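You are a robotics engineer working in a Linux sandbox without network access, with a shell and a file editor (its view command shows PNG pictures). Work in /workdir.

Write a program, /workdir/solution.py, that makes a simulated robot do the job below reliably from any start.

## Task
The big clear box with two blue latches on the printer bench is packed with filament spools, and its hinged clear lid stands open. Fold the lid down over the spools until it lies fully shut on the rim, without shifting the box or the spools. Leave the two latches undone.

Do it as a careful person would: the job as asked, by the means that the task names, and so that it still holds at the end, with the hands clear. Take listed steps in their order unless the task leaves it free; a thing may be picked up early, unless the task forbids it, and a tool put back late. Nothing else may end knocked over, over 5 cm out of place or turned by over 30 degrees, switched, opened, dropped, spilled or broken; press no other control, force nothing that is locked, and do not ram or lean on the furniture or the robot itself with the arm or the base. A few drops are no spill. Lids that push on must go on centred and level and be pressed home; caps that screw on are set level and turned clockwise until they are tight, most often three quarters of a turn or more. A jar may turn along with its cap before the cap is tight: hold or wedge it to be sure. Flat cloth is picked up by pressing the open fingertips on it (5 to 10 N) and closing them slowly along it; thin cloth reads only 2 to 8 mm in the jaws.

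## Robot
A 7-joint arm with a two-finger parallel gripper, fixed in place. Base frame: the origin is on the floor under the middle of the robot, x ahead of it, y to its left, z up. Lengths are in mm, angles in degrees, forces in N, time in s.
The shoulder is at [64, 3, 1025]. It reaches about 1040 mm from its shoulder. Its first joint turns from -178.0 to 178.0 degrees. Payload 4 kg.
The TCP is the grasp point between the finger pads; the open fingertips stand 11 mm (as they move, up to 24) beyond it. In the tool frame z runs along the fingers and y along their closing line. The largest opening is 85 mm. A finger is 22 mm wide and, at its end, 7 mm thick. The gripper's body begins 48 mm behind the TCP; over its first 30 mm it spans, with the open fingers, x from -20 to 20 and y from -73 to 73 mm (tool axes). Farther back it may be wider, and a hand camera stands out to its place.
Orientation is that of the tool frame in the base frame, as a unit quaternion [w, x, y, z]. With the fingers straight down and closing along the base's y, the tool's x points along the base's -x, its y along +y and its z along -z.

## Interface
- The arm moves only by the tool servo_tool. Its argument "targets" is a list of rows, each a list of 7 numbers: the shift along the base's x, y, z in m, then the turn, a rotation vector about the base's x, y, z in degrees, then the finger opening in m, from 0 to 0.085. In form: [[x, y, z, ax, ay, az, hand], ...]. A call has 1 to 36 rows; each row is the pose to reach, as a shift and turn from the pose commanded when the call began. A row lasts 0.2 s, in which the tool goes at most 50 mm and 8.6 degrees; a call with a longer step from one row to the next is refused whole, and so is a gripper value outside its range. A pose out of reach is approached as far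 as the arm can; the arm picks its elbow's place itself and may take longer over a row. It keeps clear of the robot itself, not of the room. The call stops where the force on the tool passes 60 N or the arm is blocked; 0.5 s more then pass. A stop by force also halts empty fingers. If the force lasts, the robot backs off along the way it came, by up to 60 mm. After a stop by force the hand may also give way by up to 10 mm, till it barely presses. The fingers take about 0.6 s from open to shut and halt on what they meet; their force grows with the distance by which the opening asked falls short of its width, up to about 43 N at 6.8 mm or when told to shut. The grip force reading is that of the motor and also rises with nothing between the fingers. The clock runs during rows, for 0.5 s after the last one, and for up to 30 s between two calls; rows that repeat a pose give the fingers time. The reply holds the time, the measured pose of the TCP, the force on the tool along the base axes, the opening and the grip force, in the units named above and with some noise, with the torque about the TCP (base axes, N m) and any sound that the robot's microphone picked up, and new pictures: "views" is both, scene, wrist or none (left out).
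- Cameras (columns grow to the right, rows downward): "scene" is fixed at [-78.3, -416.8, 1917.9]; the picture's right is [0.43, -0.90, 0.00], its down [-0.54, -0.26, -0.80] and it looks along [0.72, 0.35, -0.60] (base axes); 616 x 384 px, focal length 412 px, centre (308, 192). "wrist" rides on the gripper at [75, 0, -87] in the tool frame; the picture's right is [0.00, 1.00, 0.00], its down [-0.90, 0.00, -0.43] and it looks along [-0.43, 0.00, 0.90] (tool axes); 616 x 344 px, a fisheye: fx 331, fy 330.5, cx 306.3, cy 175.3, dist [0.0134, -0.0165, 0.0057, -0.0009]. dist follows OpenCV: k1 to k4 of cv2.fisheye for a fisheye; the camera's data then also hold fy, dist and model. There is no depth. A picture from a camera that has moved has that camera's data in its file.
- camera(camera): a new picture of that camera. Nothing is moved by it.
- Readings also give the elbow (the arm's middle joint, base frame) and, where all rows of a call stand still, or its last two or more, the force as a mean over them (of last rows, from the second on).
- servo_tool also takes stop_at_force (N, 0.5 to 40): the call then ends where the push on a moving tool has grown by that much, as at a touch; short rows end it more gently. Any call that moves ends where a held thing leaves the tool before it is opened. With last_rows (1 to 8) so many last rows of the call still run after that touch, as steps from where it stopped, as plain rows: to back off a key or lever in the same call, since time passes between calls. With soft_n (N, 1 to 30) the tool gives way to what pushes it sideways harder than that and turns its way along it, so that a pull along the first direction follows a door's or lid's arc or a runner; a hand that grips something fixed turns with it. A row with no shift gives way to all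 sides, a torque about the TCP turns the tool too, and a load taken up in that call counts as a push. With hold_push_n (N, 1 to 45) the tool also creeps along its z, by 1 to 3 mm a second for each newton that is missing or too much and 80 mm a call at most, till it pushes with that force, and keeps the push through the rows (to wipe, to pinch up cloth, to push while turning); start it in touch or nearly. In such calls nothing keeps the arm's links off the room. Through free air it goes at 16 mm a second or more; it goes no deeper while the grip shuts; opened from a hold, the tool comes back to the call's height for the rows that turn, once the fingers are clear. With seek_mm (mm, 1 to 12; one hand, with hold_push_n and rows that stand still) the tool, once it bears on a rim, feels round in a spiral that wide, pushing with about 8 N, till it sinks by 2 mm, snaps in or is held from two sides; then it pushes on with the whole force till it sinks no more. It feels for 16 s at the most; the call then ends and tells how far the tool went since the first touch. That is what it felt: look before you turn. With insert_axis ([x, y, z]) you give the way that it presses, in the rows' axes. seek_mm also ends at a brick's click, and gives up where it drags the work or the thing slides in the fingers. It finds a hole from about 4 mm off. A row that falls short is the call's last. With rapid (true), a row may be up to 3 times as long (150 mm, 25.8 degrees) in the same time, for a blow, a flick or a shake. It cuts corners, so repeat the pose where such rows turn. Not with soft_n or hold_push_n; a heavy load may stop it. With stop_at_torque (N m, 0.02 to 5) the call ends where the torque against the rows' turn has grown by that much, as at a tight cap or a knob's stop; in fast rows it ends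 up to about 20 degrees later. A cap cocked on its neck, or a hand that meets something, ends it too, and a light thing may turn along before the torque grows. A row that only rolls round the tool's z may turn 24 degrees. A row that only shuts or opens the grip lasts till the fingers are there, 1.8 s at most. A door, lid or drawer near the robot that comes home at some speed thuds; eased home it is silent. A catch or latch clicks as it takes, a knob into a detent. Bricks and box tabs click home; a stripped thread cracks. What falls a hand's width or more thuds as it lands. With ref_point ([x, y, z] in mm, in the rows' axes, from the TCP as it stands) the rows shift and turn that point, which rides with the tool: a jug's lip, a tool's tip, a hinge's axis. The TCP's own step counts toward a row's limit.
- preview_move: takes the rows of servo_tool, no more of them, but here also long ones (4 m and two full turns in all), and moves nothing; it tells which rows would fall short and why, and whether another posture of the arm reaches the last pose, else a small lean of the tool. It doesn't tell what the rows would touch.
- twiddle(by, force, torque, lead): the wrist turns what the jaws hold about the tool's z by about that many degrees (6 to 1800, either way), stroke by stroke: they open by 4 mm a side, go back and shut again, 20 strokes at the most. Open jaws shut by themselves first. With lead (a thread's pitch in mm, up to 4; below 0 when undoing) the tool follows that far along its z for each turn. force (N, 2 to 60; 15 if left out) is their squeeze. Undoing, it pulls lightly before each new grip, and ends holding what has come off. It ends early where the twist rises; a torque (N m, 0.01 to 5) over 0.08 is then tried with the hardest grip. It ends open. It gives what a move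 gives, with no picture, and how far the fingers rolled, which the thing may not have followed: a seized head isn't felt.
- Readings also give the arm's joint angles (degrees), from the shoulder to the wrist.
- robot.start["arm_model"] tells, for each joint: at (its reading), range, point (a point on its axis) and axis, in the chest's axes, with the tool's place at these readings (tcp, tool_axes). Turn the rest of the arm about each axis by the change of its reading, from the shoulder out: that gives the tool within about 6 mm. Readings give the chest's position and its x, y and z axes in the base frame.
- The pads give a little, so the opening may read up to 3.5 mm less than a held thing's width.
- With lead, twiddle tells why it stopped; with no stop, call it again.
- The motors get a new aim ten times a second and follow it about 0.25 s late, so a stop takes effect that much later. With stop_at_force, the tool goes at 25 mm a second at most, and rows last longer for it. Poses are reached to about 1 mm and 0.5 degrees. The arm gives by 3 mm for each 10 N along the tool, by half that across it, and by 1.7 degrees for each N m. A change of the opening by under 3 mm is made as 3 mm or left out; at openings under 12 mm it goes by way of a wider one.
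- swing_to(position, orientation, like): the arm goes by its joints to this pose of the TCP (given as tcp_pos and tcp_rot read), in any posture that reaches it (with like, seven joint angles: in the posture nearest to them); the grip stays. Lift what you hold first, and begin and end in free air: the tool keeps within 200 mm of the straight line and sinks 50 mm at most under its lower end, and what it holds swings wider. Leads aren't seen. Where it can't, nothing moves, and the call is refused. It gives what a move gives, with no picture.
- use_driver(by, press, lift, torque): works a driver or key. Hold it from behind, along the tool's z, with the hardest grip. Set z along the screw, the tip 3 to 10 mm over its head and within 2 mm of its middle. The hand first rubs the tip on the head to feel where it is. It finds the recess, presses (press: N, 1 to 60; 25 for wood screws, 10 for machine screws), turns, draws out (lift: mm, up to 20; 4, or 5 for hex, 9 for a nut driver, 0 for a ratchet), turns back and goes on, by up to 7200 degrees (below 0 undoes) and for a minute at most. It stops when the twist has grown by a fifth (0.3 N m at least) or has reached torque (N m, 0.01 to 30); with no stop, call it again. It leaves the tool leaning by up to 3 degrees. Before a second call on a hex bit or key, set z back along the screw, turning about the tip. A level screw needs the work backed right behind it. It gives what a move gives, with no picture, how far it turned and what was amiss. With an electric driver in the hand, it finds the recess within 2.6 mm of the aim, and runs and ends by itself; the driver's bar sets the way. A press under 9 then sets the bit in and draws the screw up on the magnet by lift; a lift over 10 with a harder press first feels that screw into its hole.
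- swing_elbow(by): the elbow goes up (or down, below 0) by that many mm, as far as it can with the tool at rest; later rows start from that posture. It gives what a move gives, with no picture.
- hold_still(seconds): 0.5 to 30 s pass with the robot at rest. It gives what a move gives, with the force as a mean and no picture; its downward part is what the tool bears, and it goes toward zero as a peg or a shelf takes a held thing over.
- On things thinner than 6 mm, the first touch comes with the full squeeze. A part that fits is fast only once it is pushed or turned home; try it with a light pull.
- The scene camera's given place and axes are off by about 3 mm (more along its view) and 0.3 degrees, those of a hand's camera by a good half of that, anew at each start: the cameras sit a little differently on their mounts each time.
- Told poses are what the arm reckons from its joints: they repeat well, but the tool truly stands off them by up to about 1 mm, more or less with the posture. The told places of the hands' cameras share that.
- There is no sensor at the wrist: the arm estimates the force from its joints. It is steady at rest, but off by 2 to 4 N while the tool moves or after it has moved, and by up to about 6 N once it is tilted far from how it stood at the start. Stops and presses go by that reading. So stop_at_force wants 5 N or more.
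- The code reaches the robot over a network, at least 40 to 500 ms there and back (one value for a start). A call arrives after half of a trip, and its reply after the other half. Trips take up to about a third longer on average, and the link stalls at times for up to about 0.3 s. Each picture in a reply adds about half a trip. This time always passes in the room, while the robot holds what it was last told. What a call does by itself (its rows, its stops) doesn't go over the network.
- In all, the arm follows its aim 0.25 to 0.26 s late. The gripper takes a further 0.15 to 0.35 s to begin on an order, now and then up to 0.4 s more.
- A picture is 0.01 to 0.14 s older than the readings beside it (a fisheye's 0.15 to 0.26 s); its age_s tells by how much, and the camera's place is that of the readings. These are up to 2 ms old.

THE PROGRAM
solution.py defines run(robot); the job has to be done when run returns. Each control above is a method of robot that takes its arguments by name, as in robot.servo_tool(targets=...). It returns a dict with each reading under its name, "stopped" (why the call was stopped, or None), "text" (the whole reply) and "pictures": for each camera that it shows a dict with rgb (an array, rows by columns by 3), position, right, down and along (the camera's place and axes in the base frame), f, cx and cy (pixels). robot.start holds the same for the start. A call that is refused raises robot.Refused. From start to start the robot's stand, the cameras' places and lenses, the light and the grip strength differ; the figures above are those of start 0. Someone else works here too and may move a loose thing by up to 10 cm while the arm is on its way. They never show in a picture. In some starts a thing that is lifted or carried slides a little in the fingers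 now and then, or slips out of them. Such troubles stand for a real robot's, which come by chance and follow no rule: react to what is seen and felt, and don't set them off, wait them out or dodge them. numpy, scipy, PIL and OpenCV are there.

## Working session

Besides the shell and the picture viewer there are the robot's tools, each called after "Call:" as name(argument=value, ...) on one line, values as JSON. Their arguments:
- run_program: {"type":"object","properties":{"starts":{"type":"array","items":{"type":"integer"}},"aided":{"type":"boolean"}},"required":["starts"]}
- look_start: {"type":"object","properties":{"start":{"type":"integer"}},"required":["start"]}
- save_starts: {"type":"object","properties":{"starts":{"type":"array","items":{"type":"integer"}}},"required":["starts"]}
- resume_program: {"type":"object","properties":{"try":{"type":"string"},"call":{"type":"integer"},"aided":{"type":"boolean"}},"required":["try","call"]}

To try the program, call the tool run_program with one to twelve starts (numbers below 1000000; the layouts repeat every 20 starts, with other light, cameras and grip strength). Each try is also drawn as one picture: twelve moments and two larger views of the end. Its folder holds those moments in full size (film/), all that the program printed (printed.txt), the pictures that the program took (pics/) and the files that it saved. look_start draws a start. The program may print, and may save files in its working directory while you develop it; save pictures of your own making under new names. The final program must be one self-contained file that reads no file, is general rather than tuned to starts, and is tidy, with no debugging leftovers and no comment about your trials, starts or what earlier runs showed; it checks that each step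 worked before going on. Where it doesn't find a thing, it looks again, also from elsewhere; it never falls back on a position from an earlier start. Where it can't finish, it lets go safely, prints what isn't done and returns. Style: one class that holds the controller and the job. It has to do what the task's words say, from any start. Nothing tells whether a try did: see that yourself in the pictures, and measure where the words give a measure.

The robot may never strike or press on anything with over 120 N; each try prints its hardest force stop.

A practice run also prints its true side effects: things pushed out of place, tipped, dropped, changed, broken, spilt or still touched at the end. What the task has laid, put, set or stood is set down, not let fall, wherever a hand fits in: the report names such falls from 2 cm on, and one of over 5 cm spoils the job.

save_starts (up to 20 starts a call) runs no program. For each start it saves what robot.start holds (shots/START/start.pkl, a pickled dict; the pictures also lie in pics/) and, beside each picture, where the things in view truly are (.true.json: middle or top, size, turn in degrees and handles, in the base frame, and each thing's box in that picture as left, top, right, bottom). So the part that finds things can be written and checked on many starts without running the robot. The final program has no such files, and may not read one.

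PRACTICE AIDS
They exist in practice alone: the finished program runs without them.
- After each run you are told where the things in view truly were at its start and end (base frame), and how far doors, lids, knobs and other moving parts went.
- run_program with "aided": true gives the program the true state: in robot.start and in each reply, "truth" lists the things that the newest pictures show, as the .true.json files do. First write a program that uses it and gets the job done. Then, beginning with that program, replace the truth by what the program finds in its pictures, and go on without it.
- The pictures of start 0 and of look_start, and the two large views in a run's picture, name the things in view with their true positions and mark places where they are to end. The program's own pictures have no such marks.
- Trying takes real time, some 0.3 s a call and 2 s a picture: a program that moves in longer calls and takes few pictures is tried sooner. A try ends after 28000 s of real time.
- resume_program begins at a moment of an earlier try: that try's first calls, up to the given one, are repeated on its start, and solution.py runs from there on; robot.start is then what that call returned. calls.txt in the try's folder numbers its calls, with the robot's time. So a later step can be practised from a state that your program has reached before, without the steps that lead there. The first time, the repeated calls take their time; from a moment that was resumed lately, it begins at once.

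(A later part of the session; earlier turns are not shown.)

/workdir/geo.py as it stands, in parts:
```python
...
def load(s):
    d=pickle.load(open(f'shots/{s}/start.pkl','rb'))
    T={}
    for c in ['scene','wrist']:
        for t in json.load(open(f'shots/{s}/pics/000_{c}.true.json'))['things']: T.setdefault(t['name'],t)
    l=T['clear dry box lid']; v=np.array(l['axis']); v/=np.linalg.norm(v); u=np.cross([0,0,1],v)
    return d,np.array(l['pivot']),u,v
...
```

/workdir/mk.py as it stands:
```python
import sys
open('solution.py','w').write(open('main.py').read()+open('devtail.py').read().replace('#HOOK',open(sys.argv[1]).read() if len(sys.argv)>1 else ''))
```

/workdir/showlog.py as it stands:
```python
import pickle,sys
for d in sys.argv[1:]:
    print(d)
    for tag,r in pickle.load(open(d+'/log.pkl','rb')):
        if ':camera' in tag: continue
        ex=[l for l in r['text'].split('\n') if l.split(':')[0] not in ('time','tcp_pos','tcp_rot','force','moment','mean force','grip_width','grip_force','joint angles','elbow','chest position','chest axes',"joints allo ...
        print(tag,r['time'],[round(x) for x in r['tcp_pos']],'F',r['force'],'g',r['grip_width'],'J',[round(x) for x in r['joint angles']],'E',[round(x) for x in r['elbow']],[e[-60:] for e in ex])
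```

Call:
run_program(starts=[1000,1021,1042,1063,1084,1105,1126,1147,1168,1189,1210,1231])

```text
start 1000: the program ran to its end; ended at 88 s after 26 calls; force stops 0; side effects: none; picture: runs/012_start1000/film.png
truly, at the start (base frame, mm): clear dry box lid middle [728.0, -235.0, 1279.0], turned to 60.0 degrees (shut 0.0, open 88.0); clear dry box left latch middle [430.0, -45.0, 1087.0], turned to 100.0 degrees (shut 0.0, open 100.0); filament spool middle [660.0, -25.0, 968.0], turned -136.0 degrees; filament spool middle [660.0, -100.0, 968.0], turned -136.0 degrees; clear dry box middle [640.0, -235.0, 990.0], turned -90.0 degrees; filament spool middle [660.0, -215.0, 968.0], turned -136.0 degrees; clear dry box right latch middle [430.0, -425.0, 1087.0], turned to 100.0 degrees (shut 0.0, open 100.0)
truly, at the end (base frame, mm): clear dry box lid middle [639.0, -235.0, 1124.0], turned to -0.0 degrees (shut 0.0, open 88.0); clear dry box left latch middle [430.0, -45.0, 1087.0], turned to 100.0 degrees (shut 0.0, open 100.0); clear dry box right latch middle [430.0, -425.0, 1087.0], turned to 100.0 degrees (shut 0.0, open 100.0)
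truly, parts that move: clear dry box lid turns from 0 (shut) to 88 (open) degrees: 60 at the start, -0 to 60 on the way, -0 at the end; clear dry box left latch turns from 0 (shut) to 100 (open) degrees: 100 at the start, 100 to 100 on the way, 100 at the end; clear dry box right latch turns from 0 (shut) to 100 (open) degrees: 100 at the start, 100 to 100 on the way, 100 at the end
Done: the lid lies shut and the hand is clear.

start 1021: the program ran to its end; ended at 78 s after 26 calls; force stops 0; side effects: none; picture: runs/012_start1021/film.png
truly, at the start (base frame, mm): clear dry box lid middle [667.0, -9.0, 1279.0], turned to 60.0 degrees (shut 0.0, open 88.0); clear dry box right latch middle [322.0, 67.0, 1087.0], turned to 100.0 degrees (shut 0.0, open 100.0); clear dry box middle [605.0, 53.0, 990.0], turned -135.0 degrees; filament spool middle [555.0, -25.0, 968.0], turned 179.0 degrees; filament spool middle [633.0, 53.0, 968.0], turned 179.0 degrees; clear dry box left latch middle [590.0, 336.0, 1087.0], turned to 100.0 degrees (shut 0.0, open 100.0); filament spool middle [477.0, -103.0, 968.0], turned 179.0 degrees; filament spool middle [714.0, 134.0, 968.0], turned 179.0 degrees; filament spool middle [767.0, 187.0, 968.0], turned 179.0 degrees; tied cable coil middle [813.0, -162.0, 1208.0], turned -135.0 degrees
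truly, at the end (base frame, mm): clear dry box lid middle [604.0, 53.0, 1124.0], turned to -0.0 degrees (shut 0.0, open 88.0); clear dry box right latch middle [322.0, 67.0, 1087.0], turned to 100.0 degrees (shut 0.0, open 100.0); clear dry box left latch middle [590.0, 336.0, 1087.0], turned to 100.0 degrees (shut 0.0, open 100.0)
truly, parts that move: clear dry box lid turns from 0 (shut) to 88 (open) degrees: 60 at the start, -0 to 60.3 on the way, -0 at the end; clear dry box right latch turns from 0 (shut) to 100 (open) degrees: 100 at the start, 100 to 100 on the way, 100 at the end; clear dry box left latch turns from 0 (shut) to 100 (open) degrees: 100 at the start, 100 to 100 on the way, 100 at the end
Done: the lid lies shut and the hand is clear.

start 1042: the program ran to its end; ended at 83 s after 26 calls; force stops 0; side effects: none; picture: runs/012_start1042/film.png
truly, at the start (base frame, mm): clear dry box lid middle [716.0, 313.0, 1279.0], turned to 60.0 degrees (shut 0.0, open 88.0); clear dry box right latch middle [640.0, -32.0, 1087.0], turned to 100.0 degrees (shut 0.0, open 100.0); clear dry box left latch middle [371.0, 237.0, 1087.0], turned to 100.0 degrees (shut 0.0, open 100.0); filament spool middle [732.0, 202.0, 968.0], turned -91.0 degrees; clear dry box middle [654.0, 251.0, 990.0], turned -45.0 degrees; filament spool middle [810.0, 124.0, 968.0], turned -91.0 degrees; filament spool middle [654.0, 279.0, 968.0], turned -91.0 degrees
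truly, at the end (base frame, mm): clear dry box lid middle [654.0, 251.0, 1124.0], turned to -0.0 degrees (shut 0.0, open 88.0); clear dry box left latch middle [371.0, 237.0, 1087.0], turned to 100.0 degrees (shut 0.0, open 100.0)
truly, parts that move: clear dry box lid turns from 0 (shut) to 88 (open) degrees: 60 at the start, -0 to 60 on the way, -0 at the end; clear dry box right latch turns from 0 (shut) to 100 (open) degrees: 100 at the start, 100 to 100 on the way, 100 at the end; clear dry box left latch turns from 0 (shut) to 100 (open) degrees: 100 at the start, 100 to 100 on the way, 100 at the end
Done: the lid lies shut and the hand is clear.

start 1063: the program ran to its end; ended at 89 s after 26 calls; force stops 0; side effects: none; picture: runs/012_start1063/film.png
truly, at the start (base frame, mm): clear dry box lid middle [728.0, -235.0, 1279.0], turned to 60.0 degrees (shut 0.0, open 88.0); clear dry box left latch middle [430.0, -45.0, 1087.0], turned to 100.0 degrees (shut 0.0, open 100.0); filament spool middle [660.0, -25.0, 968.0], turned -136.0 degrees; filament spool middle [660.0, -100.0, 968.0], turned -136.0 degrees; clear dry box middle [640.0, -235.0, 990.0], turned -90.0 degrees; filament spool middle [660.0, -215.0, 968.0], turned -136.0 degrees; clear dry box right latch middle [430.0, -425.0, 1087.0], turned to 100.0 degrees (shut 0.0, open 100.0)
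truly, at the end (base frame, mm): clear dry box lid middle [639.0, -235.0, 1124.0], turned to -0.0 degrees (shut 0.0, open 88.0); clear dry box left latch middle [430.0, -45.0, 1087.0], turned to 100.0 degrees (shut 0.0, open 100.0); clear dry box right latch middle [430.0, -425.0, 1087.0], turned to 100.0 degrees (shut 0.0, open 100.0)
truly, parts that move: clear dry box lid turns from 0 (shut) to 88 (open) degrees: 60 at the start, -0 to 60.1 on the way, -0 at the end; clear dry box left latch turns from 0 (shut) to 100 (open) degrees: 100 at the start, 100 to 100 on the way, 100 at the end; clear dry box right latch turns from 0 (shut) to 100 (open) degrees: 100 at the start, 100 to 100 on the way, 100 at the end
Done: the lid lies shut and the hand is clear.

start 1084: the program ran to its end; ended at 87 s after 26 calls; force stops 0; side effects: none; picture: runs/012_start1084/film.png
truly, at the start (base frame, mm): clear dry box lid middle [667.0, -9.0, 1279.0], turned to 60.0 degrees (shut 0.0, open 88.0); clear dry box right latch middle [322.0, 67.0, 1087.0], turned to 100.0 degrees (shut 0.0, open 100.0); clear dry box middle [605.0, 53.0, 990.0], turned -135.0 degrees; filament spool middle [555.0, -25.0, 968.0], turned 179.0 degrees; filament spool middle [633.0, 53.0, 968.0], turned 179.0 degrees; clear dry box left latch middle [590.0, 336.0, 1087.0], turned to 100.0 degrees (shut 0.0, open 100.0); filament spool middle [477.0, -103.0, 968.0], turned 179.0 degrees; filament spool middle [714.0, 134.0, 968.0], turned 179.0 degrees; filament spool middle [767.0, 187.0, 968.0], turned 179.0 degrees; tied cable coil middle [813.0, -162.0, 1208.0], turned -135.0 degrees
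truly, at the end (base frame, mm): clear dry box lid middle [604.0, 54.0, 1124.0], turned to -0.0 degrees (shut 0.0, open 88.0); clear dry box right latch middle [322.0, 67.0, 1087.0], turned to 100.0 degrees (shut 0.0, open 100.0); clear dry box left latch middle [590.0, 336.0, 1087.0], turned to 100.0 degrees (shut 0.0, open 100.0)
truly, parts that move: clear dry box lid turns from 0 (shut) to 88 (open) degrees: 60 at the start, -0 to 60.6 on the way, -0 at the end; clear dry box right latch turns from 0 (shut) to 100 (open) degrees: 100 at the start, 100 to 100 on the way, 100 at the end; clear dry box left latch turns from 0 (shut) to 100 (open) degrees: 100 at the start, 100 to 100 on the way, 100 at the end
Done: the lid lies shut and the hand is clear.

start 1105: the program ran to its end; ended at 86 s after 26 calls; force stops 0; side effects: none; picture: runs/012_start1105/film.png
truly, at the start (base frame, mm): clear dry box lid middle [716.0, 313.0, 1279.0], turned to 60.0 degrees (shut 0.0, open 88.0); clear dry box right latch middle [640.0, -32.0, 1087.0], turned to 100.0 degrees (shut 0.0, open 100.0); clear dry box left latch middle [371.0, 237.0, 1087.0], turned to 100.0 degrees (shut 0.0, open 100.0); filament spool middle [732.0, 202.0, 968.0], turned -91.0 degrees; clear dry box middle [654.0, 251.0, 990.0], turned -45.0 degrees; filament spool middle [810.0, 124.0, 968.0], turned -91.0 degrees; filament spool middle [654.0, 279.0, 968.0], turned -91.0 degrees
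truly, at the end (base frame, mm): clear dry box lid middle [654.0, 251.0, 1124.0], turned to -0.0 degrees (shut 0.0, open 88.0); clear dry box left latch middle [371.0, 237.0, 1087.0], turned to 100.0 degrees (shut 0.0, open 100.0)
truly, parts that move: clear dry box lid turns from 0 (shut) to 88 (open) degrees: 60 at the start, -0 to 60.1 on the way, -0 at the end; clear dry box right latch turns from 0 (shut) to 100 (open) degrees: 100 at the start, 100 to 100 on the way, 100 at the end; clear dry box left latch turns from 0 (shut) to 100 (open) degrees: 100 at the start, 100 to 100 on the way, 100 at the end
Done: the lid lies shut and the hand is clear.

start 1126: the program ran to its end; ended at 92 s after 26 calls; force stops 0; side effects: none; picture: runs/012_start1126/film.png
truly, at the start (base frame, mm): clear dry box lid middle [728.0, -235.0, 1279.0], turned to 60.0 degrees (shut 0.0, open 88.0); clear dry box left latch middle [430.0, -45.0, 1087.0], turned to 100.0 degrees (shut 0.0, open 100.0); filament spool middle [660.0, -25.0, 968.0], turned -136.0 degrees; filament spool middle [660.0, -100.0, 968.0], turned -136.0 degrees; clear dry box middle [640.0, -235.0, 990.0], turned -90.0 degrees; filament spool middle [660.0, -215.0, 968.0], turned -136.0 degrees; clear dry box right latch middle [430.0, -425.0, 1087.0], turned to 100.0 degrees (shut 0.0, open 100.0)
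truly, at the end (base frame, mm): clear dry box lid middle [639.0, -235.0, 1124.0], turned to -0.0 degrees (shut 0.0, open 88.0); clear dry box left latch middle [430.0, -45.0, 1087.0], turned to 100.0 degrees (shut 0.0, open 100.0); clear dry box right latch middle [430.0, -425.0, 1087.0], turned to 100.0 degrees (shut 0.0, open 100.0)
truly, parts that move: clear dry box lid turns from 0 (shut) to 88 (open) degrees: 60 at the start, -0 to 60.4 on the way, -0 at the end; clear dry box left latch turns from 0 (shut) to 100 (open) degrees: 100 at the start, 100 to 100 on the way, 100 at the end; clear dry box right latch turns from 0 (shut) to 100 (open) degrees: 100 at the start, 100 to 100 on the way, 100 at the end
Done: the lid lies shut and the hand is clear.

start 1147: the program ran to its end; ended at 79 s after 26 calls; force stops 0; side effects: none; picture: runs/012_start1147/film.png
truly, at the start (base frame, mm): clear dry box lid middle [667.0, -9.0, 1279.0], turned to 60.0 degrees (shut 0.0, open 88.0); clear dry box right latch middle [322.0, 67.0, 1087.0], turned to 100.0 degrees (shut 0.0, open 100.0); clear dry box middle [605.0, 53.0, 990.0], turned -135.0 degrees; filament spool middle [555.0, -25.0, 968.0], turned 179.0 degrees; filament spool middle [633.0, 53.0, 968.0], turned 179.0 degrees; clear dry box left latch middle [590.0, 336.0, 1087.0], turned to 100.0 degrees (shut 0.0, open 100.0); filament spool middle [477.0, -103.0, 968.0], turned 179.0 degrees; filament spool middle [714.0, 134.0, 968.0], turned 179.0 degrees; filament spool middle [767.0, 187.0, 968.0], turned 179.0 degrees; tied cable coil middle [813.0, -162.0, 1208.0], turned -135.0 degrees
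truly, at the end (base frame, mm): clear dry box lid middle [604.0, 54.0, 1124.0], turned to -0.0 degrees (shut 0.0, open 88.0); clear dry box right latch middle [322.0, 67.0, 1087.0], turned to 100.0 degrees (shut 0.0, open 100.0); clear dry box left latch middle [590.0, 336.0, 1087.0], turned to 100.0 degrees (shut 0.0, open 100.0)
truly, parts that move: clear dry box lid turns from 0 (shut) to 88 (open) degrees: 60 at the start, -0 to 60.5 on the way, -0 at the end; clear dry box right latch turns from 0 (shut) to 100 (open) degrees: 100 at the start, 100 to 100 on the way, 100 at the end; clear dry box left latch turns from 0 (shut) to 100 (open) degrees: 100 at the start, 100 to 100 on the way, 100 at the end
Done: the lid lies shut and the hand is clear.

start 1168: the program ran to its end; ended at 84 s after 26 calls; force stops 0; side effects: none; picture: runs/012_start1168/film.png
truly, at the start (base frame, mm): clear dry box lid middle [716.0, 313.0, 1279.0], turned to 60.0 degrees (shut 0.0, open 88.0); clear dry box right latch middle [640.0, -32.0, 1087.0], turned to 100.0 degrees (shut 0.0, open 100.0); clear dry box left latch middle [371.0, 237.0, 1087.0], turned to 100.0 degrees (shut 0.0, open 100.0); filament spool middle [732.0, 202.0, 968.0], turned -91.0 degrees; clear dry box middle [654.0, 251.0, 990.0], turned -45.0 degrees; filament spool middle [810.0, 124.0, 968.0], turned -91.0 degrees; filament spool middle [654.0, 279.0, 968.0], turned -91.0 degrees
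truly, at the end (base frame, mm): clear dry box lid middle [654.0, 251.0, 1124.0], turned to -0.0 degrees (shut 0.0, open 88.0); clear dry box left latch middle [371.0, 237.0, 1087.0], turned to 100.0 degrees (shut 0.0, open 100.0)
truly, parts that move: clear dry box lid turns from 0 (shut) to 88 (open) degrees: 60 at the start, -0 to 60.1 on the way, -0 at the end; clear dry box right latch turns from 0 (shut) to 100 (open) degrees: 100 at the start, 100 to 100 on the way, 100 at the end; clear dry box left latch turns from 0 (shut) to 100 (open) degrees: 100 at the start, 100 to 100 on the way, 100 at the end
Done: the lid lies shut and the hand is clear.

start 1189: the program ran to its end; ended at 85 s after 26 calls; force stops 0; side effects: none; picture: runs/012_start1189/film.png
truly, at the start (base frame, mm): clear dry box lid middle [728.0, -235.0, 1279.0], turned to 60.0 degrees (shut 0.0, open 88.0); clear dry box left latch middle [430.0, -45.0, 1087.0], turned to 100.0 degrees (shut 0.0, open 100.0); filament spool middle [660.0, -25.0, 968.0], turned -136.0 degrees; filament spool middle [660.0, -100.0, 968.0], turned -136.0 degrees; clear dry box middle [640.0, -235.0, 990.0], turned -90.0 degrees; filament spool middle [660.0, -215.0, 968.0], turned -136.0 degrees
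truly, at the end (base frame, mm): clear dry box lid middle [639.0, -235.0, 1124.0], turned to -0.0 degrees (shut 0.0, open 88.0); clear dry box left latch middle [430.0, -45.0, 1087.0], turned to 100.0 degrees (shut 0.0, open 100.0); clear dry box right latch middle [430.0, -425.0, 1087.0], turned to 100.0 degrees (shut 0.0, open 100.0)
truly, parts that move: clear dry box lid turns from 0 (shut) to 88 (open) degrees: 60 at the start, -0 to 60.3 on the way, -0 at the end; clear dry box left latch turns from 0 (shut) to 100 (open) degrees: 100 at the start, 100 to 100 on the way, 100 at the end; clear dry box right latch turns from 0 (shut) to 100 (open) degrees: 100 at the start, 100 to 100 on the way, 100 at the end
Done: the lid lies shut and the hand is clear.

start 1210: the program ran to its end; ended at 83 s after 26 calls; force stops 0; side effects: large printer door is still touched; picture: runs/012_start1210/film.png
truly, at the start (base frame, mm): clear dry box lid middle [667.0, -9.0, 1279.0], turned to 60.0 degrees (shut 0.0, open 88.0); clear dry box right latch middle [322.0, 67.0, 1087.0], turned to 100.0 degrees (shut 0.0, open 100.0); clear dry box middle [605.0, 53.0, 990.0], turned -135.0 degrees; filament spool middle [555.0, -25.0, 968.0], turned 179.0 degrees; filament spool middle [633.0, 53.0, 968.0], turned 179.0 degrees; clear dry box left latch middle [590.0, 336.0, 1087.0], turned to 100.0 degrees (shut 0.0, open 100.0); filament spool middle [477.0, -103.0, 968.0], turned 179.0 degrees; filament spool middle [714.0, 134.0, 968.0], turned 179.0 degrees; filament spool middle [767.0, 187.0, 968.0], turned 179.0 degrees; tied cable coil middle [813.0, -162.0, 1208.0], turned -135.0 degrees
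truly, at the end (base frame, mm): clear dry box lid middle [604.0, 53.0, 1124.0], turned to -0.0 degrees (shut 0.0, open 88.0); clear dry box right latch middle [322.0, 67.0, 1087.0], turned to 100.0 degrees (shut 0.0, open 100.0); clear dry box left latch middle [590.0, 336.0, 1087.0], turned to 100.0 degrees (shut 0.0, open 100.0)
truly, parts that move: clear dry box lid turns from 0 (shut) to 88 (open) degrees: 60 at the start, -0 to 60.1 on the way, -0 at the end; clear dry box right latch turns from 0 (shut) to 100 (open) degrees: 100 at the start, 100 to 100 on the way, 100 at the end; clear dry box left latch turns from 0 (shut) to 100 (open) degrees: 100 at the start, 100 to 100 on the way, 100 at the end
Done: the lid lies shut and the hand is clear.

start 1231: the program ran to its end; ended at 99 s after 29 calls; force stops 0; side effects: none; picture: runs/012_start1231/film.png
truly, at the start (base frame, mm): clear dry box lid middle [716.0, 313.0, 1279.0], turned to 60.0 degrees (shut 0.0, open 88.0); clear dry box right latch middle [640.0, -32.0, 1087.0], turned to 100.0 degrees (shut 0.0, open 100.0); clear dry box left latch middle [371.0, 237.0, 1087.0], turned to 100.0 degrees (shut 0.0, open 100.0); filament spool middle [732.0, 202.0, 968.0], turned -91.0 degrees; clear dry box middle [654.0, 251.0, 990.0], turned -45.0 degrees; filament spool middle [810.0, 124.0, 968.0], turned -91.0 degrees; filament spool middle [654.0, 279.0, 968.0], turned -91.0 degrees
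truly, at the end (base frame, mm): clear dry box lid middle [654.0, 251.0, 1124.0], turned to -0.0 degrees (shut 0.0, open 88.0); clear dry box left latch middle [371.0, 237.0, 1087.0], turned to 100.0 degrees (shut 0.0, open 100.0)
truly, parts that move: clear dry box lid turns from 0 (shut) to 88 (open) degrees: 60 at the start, -0 to 60.2 on the way, -0 at the end; clear dry box right latch turns from 0 (shut) to 100 (open) degrees: 100 at the start, 100 to 100 on the way, 100 at the end; clear dry box left latch turns from 0 (shut) to 100 (open) degrees: 100 at the start, 100 to 100 on the way, 100 at the end
Done: the lid lies shut and the hand is clear.
```

View /workdir/runs/012_start1210/film.png

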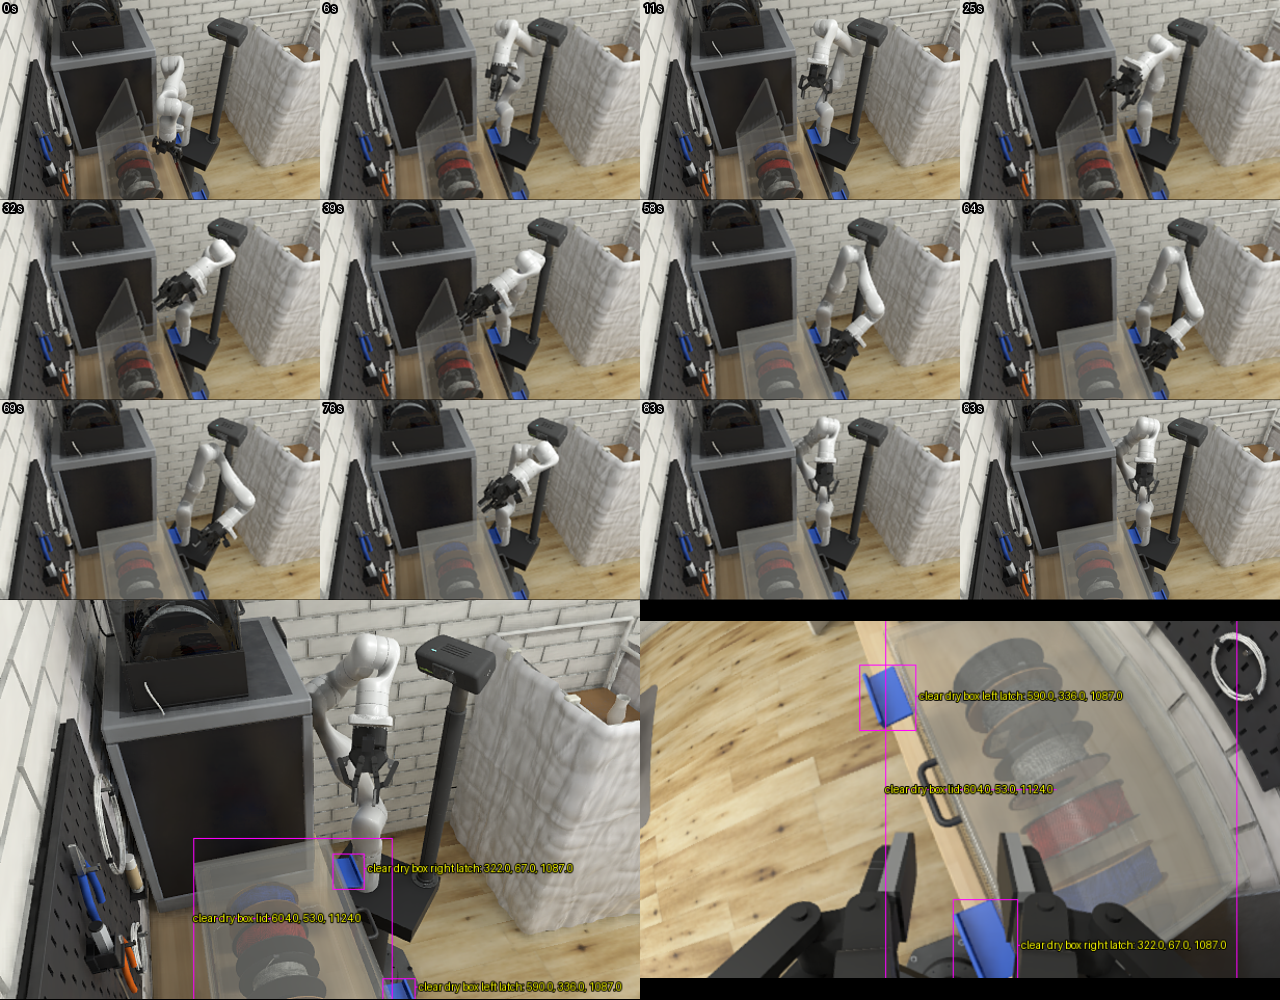

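```bash
cd /workdir && ls runs/012_start1210 runs/012_start1210/film runs/012_start1210/pics; cat runs/012_start1210/calls.txt | cut -c1-250; python3 showlog.py runs/011_start1 | cut -c1-200 | tail -32; cat kin.py
```

```text
runs/012_start1210:
calls.txt
film
film.png
pics
printed.txt
solution.py

runs/012_start1210/film:
00_0s.png
01_6s.png
02_11s.png
03_25s.png
04_32s.png
05_39s.png
06_58s.png
07_64s.png
08_69s.png
09_76s.png
10_83s.png
11_83s.png

runs/012_start1210/pics:
000_scene.json
000_scene.png
000_wrist.json
000_wrist.png
004_wrist.json
004_wrist.png
006_wrist.json
006_wrist.png
007_scene.json
007_scene.png
009_wrist.json
009_wrist.png
011_wrist.json
011_wrist.png
014_wrist.json
014_wrist.png
030_wrist.json
030_wrist.png
1 2.1 s servo_tool
2 5.8 s servo_tool
3 6.2 s camera
4 10.2 s servo_tool
5 10.6 s camera
6 11.1 s camera
7 13.1 s servo_tool
8 13.5 s camera
9 15.1 s servo_tool
10 15.5 s camera
11 25.4 s servo_tool
12 25.8 s camera
13 29.9 s servo_tool
14 32.3 s servo_tool
15 36.5 s servo_tool
16 39.0 s servo_tool
17 41.1 s servo_tool
18 57.8 s servo_tool
19 62.0 s servo_tool
20 64.1 s servo_tool
21 67.0 s servo_tool
22 69.1 s servo_tool
23 69.5 s camera
24 76.5 s servo_tool
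25 80.2 s servo_tool
26 83.2 s servo_tool
start 0.0 [484, 108, 1130] F [0.0, 0.0, 0.0] g 85.1 J [-7, 20, -33, 70, 11, 93, 156] E [199, -23, 1421] []
raise_hand 2.0 [484, 108, 1240] F [0.9, -0.1, 0.1] g 85.1 J [-14, 7, -33, 67, 5, 89, 162] E [107, -18, 1443] []
look_out 6.3 [381, 81, 1395] F [4.3, 1.1, -0.6] g 85.1 J [-2, -17, -6, 68, -9, 88, 98] E [-62, -1, 1428] []
look_out 10.1 [381, 80, 1394] F [2.6, 0.9, 1.0] g 85.1 J [-2, -17, -6, 68, -9, 88, 7] E [-61, -2, 1428] []
look_out 12.0 [351, 75, 1371] F [2.3, 0.3, 0.8] g 85.1 J [-1, -17, -6, 68, -8, 95, 8] E [-62, -3, 1427] []
look_out 14.3 [389, 183, 1456] F [2.2, 1.9, -0.5] g 85.1 J [8, -17, -2, 68, -23, 76, 20] E [-59, -23, 1428] []
find_lid_angle 27.0 [614, 10, 1500] F [3.2, 0.1, 1.2] g 85.1 J [-6, 4, -29, 56, 44, 63, -37] E [86, -9, 1445] []
withdraw 30.7 [389, 182, 1456] F [4.2, 2.1, 0.5] g 31.7 J [6, -17, -3, 68, -25, 76, 22] E [-61, -18, 1427] []
look_out 34.1 [381, 81, 1394] F [3.6, 0.9, 0.3] g 85.1 J [17, -17, 2, 68, 1, 87, 90] E [-54, -41, 1428] []
look_out 37.9 [380, 80, 1394] F [2.6, 1.2, -0.3] g 85.1 J [-2, -17, -6, 68, -9, 88, 8] E [-62, -1, 1427] []
look_out 39.8 [352, 74, 1370] F [2.2, 1.0, 0.5] g 85.1 J [-2, -17, -6, 68, -8, 94, 8] E [-64, -2, 1427] []
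look_out 42.1 [389, 182, 1457] F [3.9, 1.2, 0.5] g 85.1 J [8, -17, -2, 68, -23, 76, 21] E [-60, -23, 1428] []
find_lid_angle 53.1 [532, 7, 1500] F [1.2, 1.0, 0.2] g 85.1 J [-14, -8, -27, 65, 30, 60, -31] E [-3, 9, 1441] []
withdraw 56.5 [388, 182, 1457] F [4.1, 1.4, -0.8] g 32.0 J [21, -17, 3, 68, -16, 74, 16] E [-54, -49, 1427] []
look_out 59.9 [381, 80, 1394] F [2.9, 2.1, 0.5] g 85.1 J [32, -17, 9, 68, 8, 88, 84] E [-41, -70, 1427] []
look_out 63.7 [380, 80, 1394] F [3.1, 1.1, 1.3] g 85.1 J [10, -17, -1, 68, -3, 87, 3] E [-59, -26, 1428] []
look_out 65.6 [351, 75, 1371] F [2.7, 1.8, -0.3] g 85.1 J [10, -17, -1, 68, -3, 94, 4] E [-59, -26, 1428] []
look_out 68.0 [389, 182, 1456] F [3.0, 2.0, -0.5] g 85.1 J [19, -17, 3, 68, -17, 75, 17] E [-53, -45, 1428] []
find_lid_angle 77.0 [546, 73, 1500] F [2.6, 1.2, 1.2] g 85.1 J [-6, -3, -34, 62, 41, 65, -38] E [31, -3, 1445] []
find_lid_angle 80.7 [513, 111, 1478] F [2.7, 0.9, 0.7] g 32.0 J [13, 9, -50, 54, 76, 98, 22] E [122, 6, 1441] []
take_handle 82.8 [526, 98, 1489] F [3.1, 1.6, 0.9] g 32.0 J [12, 10, -49, 51, 76, 96, 25] E [128, 6, 1440] []
take_handle 86.8 [585, 67, 1460] F [2.0, 1.0, 0.9] g 32.0 J [2, 11, -47, 55, 71, 86, 24] E [137, -4, 1438] []
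set_jaws 89.0 [585, 67, 1460] F [1.2, 1.2, 1.1] g 9.9 J [2, 11, -47, 55, 70, 85, 24] E [137, -4, 1438] []
set_jaws 91.0 [585, 67, 1460] F [1.4, 0.9, 1.0] g 13.9 J [3, 12, -47, 55, 71, 86, 25] E [139, -4, 1438] []
lower_lid 107.3 [452, 202, 1151] F [1.8, 0.9, -0.5] g 14.5 J [22, 17, -55, 105, 72, 92, -39] E [171, 35, 1429] []
press_home 111.8 [452, 201, 1130] F [1.9, -0.3, 3.0] g 14.5 J [23, 18, -54, 107, 72, 91, -42] E [181, 42, 1426] ['heard: click', "ose now lies on the row's line, as far along as the tool got"]
set_jaws 113.8 [452, 201, 1130] F [1.2, -0.2, 1.2] g 32.3 J [23, 18, -54, 107, 72, 91, -42] E [181, 42, 1426] []
let_go 116.4 [395, 229, 1165] F [1.9, 0.2, 0.0] g 32.3 J [31, 17, -55, 102, 67, 101, -42] E [164, 54, 1429] []
confirm_shut 118.3 [394, 230, 1168] F [2.1, 1.0, 1.0] g 85.1 J [31, 16, -56, 102, 67, 101, -41] E [162, 52, 1430] []
withdraw 124.8 [512, 111, 1477] F [2.5, 1.7, 0.8] g 31.7 J [14, 9, -48, 54, 75, 97, 22] E [119, 7, 1441] []
withdraw 128.2 [546, 74, 1501] F [2.2, 1.8, 1.3] g 31.7 J [-6, -4, -35, 62, 41, 65, -39] E [30, -3, 1445] []
withdraw 130.8 [388, 183, 1456] F [4.8, 1.2, -0.1] g 31.7 J [18, -17, 3, 68, -18, 74, 18] E [-55, -44, 1427] []
import numpy as np
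from scipy.spatial.transform import Rotation as Rot
from geo import load
from aided1 import aim,UP
def fk(m,q):
    R=np.eye(3);t=np.array([0,0,1024.7]);A=[];Pn=[]
    for i in range(7):
        a=np.array(m['axis'][i]);p=np.array(m['point'][i]);A.append(R@a);Pn.append(R@p+t)
        r=Rot.from_rotvec(a*np.radians(q[i]-m['at'][i])).as_matrix();t=t+R@(p-r@p);R=R@r
    return R@m['tcp']+t,Rot.from_matrix(R@np.array(m['tool_axes']).T),np.array(A),np.array(Pn)
def ik(m,q,p,R):
    for _ in range(6):
        x,Rx,A,Pn=fk(m,q);J=np.vstack([np.cross(A,x-Pn).T/1000,A.T]);e=np.r_[(p-x)/1000,(R*Rx.inv()).as_rotvec()]
        q=q+np.degrees(J.T@np.linalg.solve(J@J.T+1e-5*np.eye(6),e))
    return q
if __name__=='__main__':
  for s in range(3):
    d,P,u,v=load(s);m=d['arm_model'];q=np.array(m['at']);p,R,_,_=fk(m,q);sh=np.array([60,0,1025.])
    def path(ps,tag):
        global q,p,R
        Q=[];E=[]
        for p,R in ps:q=ik(m,q,p,R);Q.append(q);E.append((fk(m,q)[3][3]-P)@u)
        w=fk(m,q)[3][5];print(s,tag,q.round(),'minJ4 %.0f maxJ6 %.0f elbow u %.0f wrist horiz %.0f reach %.0f'%(np.min(Q,0)[3],np.max(Q,0)[5],min(E),np.hypot(*(w-sh)[:2]),np.linalg.norm(w-sh)))
    def go(p1,R1,tag):
        w=(R1*R.inv()).as_rotvec();path([(p+(p1-p)*t,Rot.from_rotvec(w*t)*R) for t in np.linspace(0,1,20)],tag)
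    head=np.degrees(np.arctan2(-u[1],-u[0]));dd=(p-sh)*[1,1,0];dd/=np.linalg.norm(dd);b=np.degrees(np.arctan2(dd[1],dd[0]))
    sign=-np.sign(q[6])
    def at(a, r=380): return P+r*(u*np.cos(np.radians(a))+UP*np.sin(np.radians(a)))
    t=at(30)-sh;off=np.degrees(np.arctan2(t[1],t[0]))-head;print('off',off)
    go(p+UP*110,aim(0,72,180),'lift')
    go(sh+dd*350+UP*350,aim(b,48,sign*90),'half');go(p,aim(b,48),'survey')
    yaw=np.clip(.5*off,-35,35)
    def cam(eye,R):return eye-R.apply([75,0,-87]),R
    def look(T,dist,dep,pitch):return cam(T-aim(head+yaw,dep).apply([0,0,dist]),aim(head+yaw,pitch))
    go(*look(P+u*385-UP*35,400,60,38),'inspect');print('   tcp r',np.hypot((p-P)@u,(p-P)[2]),(p-P)@u,(p-P)@v)
    go(*look(at(60),175,54,20),'top');print('   tcp r',np.hypot((p-P)@u,(p-P)[2]),(p-P)@u,(p-P)@v)
    G=aim(head,24)*Rot.from_euler('XZ',[yaw/2,sign*90],degrees=True);z=G.apply([0,0,1])
    go(at(60)-z*85-UP*20,G,'pre');go(at(60)-z*13,G,'in');path([(at(a)-13*z,G) for a in range(60,-1,-2)],'arc');go(p-z*70,G,'out')
    go(*look(P+u*385-UP*35,400,60,38),'end')
```

```bash
cd /workdir && python3 - <<'EOF'
import json,glob
seen=set()
for f in sorted(glob.glob('/workdir/shots/*/pics/*.true.json')):
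    s=int(f.split('/')[3])
    for t in json.load(open(f))['things']:
        if 'printer' in t['name']:
            k=(t['name'],str(t.get('centre')))
            if k not in seen:
                seen.add(k);print(s,{a:b for a,b in t.items() if a!='box'})
EOF
python3 mk.py
```

```text
(no output)
```

Call:
run_program(starts=[1210])

```text
start 1210: the program ran to its end; ended at 79 s after 45 calls; force stops 0; side effects: none; picture: runs/013_start1210/film.png
truly, at the start (base frame, mm): clear dry box lid middle [667.0, -9.0, 1279.0], turned to 60.0 degrees (shut 0.0, open 88.0); clear dry box right latch middle [322.0, 67.0, 1087.0], turned to 100.0 degrees (shut 0.0, open 100.0); clear dry box middle [605.0, 53.0, 990.0], turned -135.0 degrees; filament spool middle [555.0, -25.0, 968.0], turned 179.0 degrees; filament spool middle [633.0, 53.0, 968.0], turned 179.0 degrees; clear dry box left latch middle [590.0, 336.0, 1087.0], turned to 100.0 degrees (shut 0.0, open 100.0); filament spool middle [477.0, -103.0, 968.0], turned 179.0 degrees; filament spool middle [714.0, 134.0, 968.0], turned 179.0 degrees; filament spool middle [767.0, 187.0, 968.0], turned 179.0 degrees; tied cable coil middle [813.0, -162.0, 1208.0], turned -135.0 degrees
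truly, at the end (base frame, mm): clear dry box lid middle [667.0, -9.0, 1279.0], turned to 60.0 degrees (shut 0.0, open 88.0); clear dry box right latch middle [322.0, 67.0, 1087.0], turned to 100.0 degrees (shut 0.0, open 100.0); clear dry box left latch middle [590.0, 336.0, 1087.0], turned to 100.0 degrees (shut 0.0, open 100.0)
truly, parts that move: clear dry box lid turns from 0 (shut) to 88 (open) degrees: 60 at the start, 60 to 60 on the way, 60 at the end; clear dry box right latch turns from 0 (shut) to 100 (open) degrees: 100 at the start, 100 to 100 on the way, 100 at the end; clear dry box left latch turns from 0 (shut) to 100 (open) degrees: 100 at the start, 100 to 100 on the way, 100 at the end
box ([728.9, -72.3, 1126.8, 134.8], [0.98, 0.94, 0.89, 0.7])
box ([728.7, -72.4, 1126.0, 134.8], [0.96, 0.95, 0.94, 0.94])
Step shut_lid failed: the arm fell short of its aim
box ([729.8, -71.0, 1124.8, 134.8], [0.95, 0.91, 0.66])
box ([728.1, -72.8, 1125.9, 134.7], [0.95, 0.95, 0.94, 0.94])
Step shut_lid failed: the arm fell short of its aim
box ([729.3, -71.5, 1124.6, 134.8], [0.94, 0.93, 0.95, 0.9, 0.66])
box ([728.6, -72.4, 1125.3, 134.8], [0.95, 0.95, 0.94, 0.94])
Step shut_lid failed: the arm fell short of its aim
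box ([728.6, -72.7, 1127.2, 134.7], [0.98, 0.94, 0.88, 0.71])
box ([728.4, -72.7, 1125.7, 134.8], [0.95, 0.95, 0.94, 0.94])
Step shut_lid failed: the arm fell short of its aim
Not done: the lid could not be shut and confirmed.
look_out out of reach, approached as far as the arm can: row 2 (row 2: the arm would meet the robot's body; short by 19.0 mm and 4.0 degrees)
find_lid_angle out of reach, approached as far as the arm can: row 5 (row 5: the arm would meet the robot's body; short by 25.0 mm and 5.0 degrees)
look_out out of reach, approached as far as the arm can: row 7 (row 7: the arm would meet the robot's body; short by 2.0 mm and 5.0 degrees)
look_out out of reach, approached as far as the arm can: row 2 (row 2: the arm would meet the robot's body; short by 10.0 mm and 2.0 degrees)
find_lid_angle out of reach, approached as far as the arm can: row 5 (row 5: the arm would meet the robot's body; short by 19.0 mm and 4.0 degrees)
withdraw out of reach, approached as far as the arm can: row 5 (row 5: the arm would meet the robot's body; short by 16.0 mm and 3.0 degrees)
look_out out of reach, approached as far as the arm can: row 4 (row 4: the arm would meet the robot's body; short by 1.0 mm and 4.0 degrees)
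look_out out of reach, approached as far as the arm can: row 2 (row 2: the arm would meet the robot's body; short by 19.0 mm and 4.0 degrees)
find_lid_angle out of reach, approached as far as the arm can: row 5 (row 5: the arm would meet the robot's body; short by 20.0 mm and 4.0 degrees)
withdraw out of reach, approached as far as the arm can: row 4 (row 4: the arm would meet the robot's body; short by 17.0 mm and 3.0 degrees)
look_out out of reach, approached as far as the arm can: row 2 (row 2: the arm would meet the robot's body; short by 18.0 mm and 4.0 degrees)
find_lid_angle out of reach, approached as far as the arm can: row 5 (row 5: the arm would meet the robot's body; short by 18.0 mm and 4.0 degrees)
```

```bash
cd /workdir && python3 showlog.py runs/013_start1210 | cut -c1-200
```

```text
runs/013_start1210
start 0.0 [484, 108, 1130] F [0.0, 0.0, 0.0] g 85.2 J [-7, 20, -32, 70, 11, 93, 156] E [199, -23, 1421] []
raise_hand 2.1 [484, 109, 1240] F [-1.3, -0.1, 0.3] g 85.2 J [-13, 8, -33, 67, 6, 89, 162] E [109, -18, 1442] []
look_out 5.8 [380, 80, 1393] F [-1.4, -0.6, 1.0] g 85.2 J [-32, -19, -17, 68, -24, 90, 110] E [-60, 68, 1422] []
look_out 10.2 [381, 81, 1395] F [-2.1, 1.1, 0.3] g 85.2 J [-32, -18, -18, 67, -24, 91, 20] E [-57, 67, 1424] []
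look_out 13.2 [351, 76, 1371] F [-0.5, -0.3, 0.0] g 85.2 J [-32, -19, -17, 68, -22, 97, 20] E [-61, 68, 1422] []
look_out 15.0 [358, 96, 1387] F [-1.8, 1.1, -0.2] g 85.2 J [-29, -19, -16, 68, -26, 95, 22] E [-63, 63, 1422] ["uld meet the robot's body; short by 19.0 mm and 4.0 degrees)"]
find_lid_angle 20.7 [442, 86, 1437] F [-2.0, 0.2, 1.1] g 85.2 J [-35, -18, -27, 66, -16, 76, 7] E [-49, 69, 1425] ["uld meet the robot's body; short by 25.0 mm and 5.0 degrees)"]
withdraw 22.7 [358, 97, 1388] F [-0.4, 0.6, -0.1] g 32.4 J [-30, -19, -16, 67, -26, 96, 22] E [-61, 64, 1423] []
look_out 25.0 [369, 89, 1390] F [-1.4, 0.0, 0.2] g 84.8 J [-32, -18, -18, 67, -25, 94, 64] E [-56, 65, 1424] ["ould meet the robot's body; short by 2.0 mm and 5.0 degrees)"]
look_out 28.2 [380, 80, 1394] F [-0.7, -2.1, 0.1] g 84.8 J [-30, -18, -17, 68, -23, 91, 19] E [-59, 63, 1424] []
look_out 31.2 [351, 76, 1371] F [-0.3, -0.8, 0.3] g 84.8 J [-29, -18, -16, 68, -21, 97, 20] E [-59, 60, 1424] []
look_out 33.0 [360, 104, 1393] F [-0.9, -0.9, -0.6] g 84.8 J [-30, -19, -16, 67, -27, 95, 23] E [-61, 62, 1423] ["uld meet the robot's body; short by 10.0 mm and 2.0 degrees)"]
find_lid_angle 38.6 [447, 89, 1442] F [-2.5, 0.8, 1.0] g 84.8 J [-35, -17, -28, 66, -15, 75, 7] E [-47, 69, 1426] ["uld meet the robot's body; short by 19.0 mm and 4.0 degrees)"]
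withdraw 40.5 [375, 102, 1402] F [-2.0, -0.7, 0.2] g 32.4 J [-31, -19, -18, 67, -26, 92, 21] E [-60, 65, 1423] ["uld meet the robot's body; short by 16.0 mm and 3.0 degrees)"]
look_out 42.7 [376, 96, 1399] F [-1.9, -1.2, 0.4] g 84.8 J [-32, -18, -18, 66, -26, 92, 44] E [-56, 67, 1424] ["ould meet the robot's body; short by 1.0 mm and 4.0 degrees)"]
look_out 45.3 [381, 81, 1394] F [-0.8, -1.3, 1.0] g 84.8 J [-30, -18, -17, 68, -23, 91, 19] E [-59, 62, 1424] []
look_out 48.3 [352, 76, 1371] F [-0.6, 0.5, 0.1] g 84.8 J [-30, -18, -16, 68, -21, 97, 19] E [-60, 61, 1424] []
look_out 50.1 [358, 97, 1387] F [-1.3, -0.4, 0.0] g 84.8 J [-30, -19, -16, 68, -26, 95, 22] E [-63, 65, 1422] ["uld meet the robot's body; short by 19.0 mm and 4.0 degrees)"]
find_lid_angle 55.8 [446, 86, 1440] F [-1.5, 0.2, 1.4] g 84.8 J [-35, -17, -28, 66, -15, 76, 7] E [-48, 68, 1426] ["uld meet the robot's body; short by 20.0 mm and 4.0 degrees)"]
withdraw 57.4 [389, 93, 1406] F [-1.5, 0.4, -0.4] g 32.4 J [-31, -19, -19, 67, -23, 88, 17] E [-61, 66, 1422] ["uld meet the robot's body; short by 17.0 mm and 3.0 degrees)"]
look_out 61.3 [381, 81, 1394] F [-1.9, -0.6, 1.8] g 85.2 J [-27, -18, -16, 68, -22, 90, 107] E [-61, 56, 1424] []
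look_out 65.7 [380, 80, 1394] F [-1.3, 0.0, 0.1] g 85.2 J [-32, -18, -17, 68, -25, 91, 20] E [-58, 68, 1423] []
look_out 68.7 [351, 75, 1370] F [-0.2, 0.4, -0.4] g 85.2 J [-32, -18, -17, 68, -22, 98, 20] E [-58, 66, 1423] []
look_out 70.5 [359, 98, 1388] F [-1.6, -0.1, 0.1] g 85.2 J [-30, -19, -16, 67, -26, 95, 22] E [-62, 63, 1423] ["uld meet the robot's body; short by 18.0 mm and 4.0 degrees)"]
find_lid_angle 76.1 [447, 85, 1441] F [-2.2, -0.9, 0.5] g 85.2 J [-35, -17, -29, 66, -14, 75, 6] E [-47, 69, 1426] ["uld meet the robot's body; short by 18.0 mm and 4.0 degrees)"]
withdraw 78.4 [359, 99, 1388] F [-0.8, -1.2, 0.8] g 31.6 J [-30, -19, -16, 67, -26, 95, 22] E [-63, 64, 1422] []
```

```bash
cd /workdir && cat sheet.py; cat geo.py; python3 sheet.py /tmp/sc.jpg shots/{0,1,3,4,6,7,9,10,13,15,17,2}/pics/000_scene.png
```

```text
import sys,glob
from PIL import Image,ImageDraw
fs=[f for a in sys.argv[2:] for f in sorted(glob.glob(a))]
n=len(fs);c=2 if n<=8 else 3;H=max(Image.open(f).size[1] for f in fs);Wd=max(Image.open(f).size[0] for f in fs)
W=Image.new('RGB',(Wd*c,H*((n+c-1)//c)))
for i,f in enumerate(fs):
    im=Image.open(f).convert('RGB');ImageDraw.Draw(im).text((3,3),f[-40:],fill=(255,255,0));W.paste(im,(Wd*(i%c),H*(i//c)))
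W.save(sys.argv[1])
import pickle,json,numpy as np
def load(s):
    d=pickle.load(open(f'shots/{s}/start.pkl','rb'))
    T={}
    for c in ['scene','wrist']:
        for t in json.load(open(f'shots/{s}/pics/000_{c}.true.json'))['things']: T.setdefault(t['name'],t)
    l=T['clear dry box lid']; v=np.array(l['axis']); v/=np.linalg.norm(v); u=np.cross([0,0,1],v)
    return d,np.array(l['pivot']),u,v
def ray(s,px):
    d,P,u,v=load(s); c=d['pictures']['scene']
    r=c['along']+c['right']*(px[0]-c['cx'])/c['f']+c['down']*(px[1]-c['cy'])/c['f']; r/=np.linalg.norm(r)
    R=np.array([u,v,[0,0,1]]); P=P*[1,1,0]
    return R@(c['position']-P),R@r
def tri(obs):
    A=np.zeros((3,3));b=np.zeros(3);rs=[ray(*o) for o in obs]
    for o,r in rs:
        M=np.eye(3)-np.outer(r,r);A+=M;b+=M@o
    x=np.linalg.solve(A,b)
    return x.round(1),[round(float(np.linalg.norm(np.cross(x-o,r))),1) for o,r in rs]
if __name__=='__main__':
    print('big printer top front-left',tri([(7,(309,75)),(14,(261,102)),(17,(419,155)),(15,(263,60)),(1,(449,157))]))
    print('left printer top front-right',tri([(0,(103,132)),(2,(135,128)),(3,(157,126)),(9,(131,143)),(16,(122,162))]))
    for s in range(3):
        d,P,u,v=load(s);R=np.array([u,v,[0,0,1]]);P=P*[1,1,0]
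        print(s,'shoulder',R@(np.array([64,0,1025])-P),'elbow',R@(d['elbow']-P),'tcp',R@(d['tcp_pos']-P))
    def px(s,i,x,y):
        d,P,u,v=load(s);c=d['pictures']['scene']
        l=[t for t in json.load(open(f'shots/{s}/pics/000_scene.true.json'))['things'] if t['name'].endswith('lid')][0]
        q=np.array(l['handles'][0])-c['position'];z=q@c['along']
        U,V=c['cx']+c['f']*(q@c['right'])/z,c['cy']+c['f']*(q@c['down'])/z
        return s,(int(U)-60+(x-480*(i%3))/4,int(V)-60+(y-480*(i//3))/4)
    def pol(x):
        x,e=x;return 'r',np.hypot(x[0],x[2]-1125),'ang',np.degrees(np.arctan2(x[2]-1125,x[0])),'v',x[1],e
    print('foot L',pol(tri([px(5,0,317,218),px(6,1,746,345),px(8,2,1262,377),px(11,3,273,826),px(15,4,744,842),px(19,5,1257,683)])))
    print('foot R',pol(tri([px(5,0,179,347),px(6,1,660,218),px(8,2,1121,245),px(11,3,169,713),px(15,4,647,660),px(19,5,1186,852)])))
    print('bar mid',pol(tri([px(5,0,230,235),px(6,1,727,230),px(8,2,1212,247),px(11,3,243,712),px(15,4,722,700),px(19,5,1195,720)])))
```

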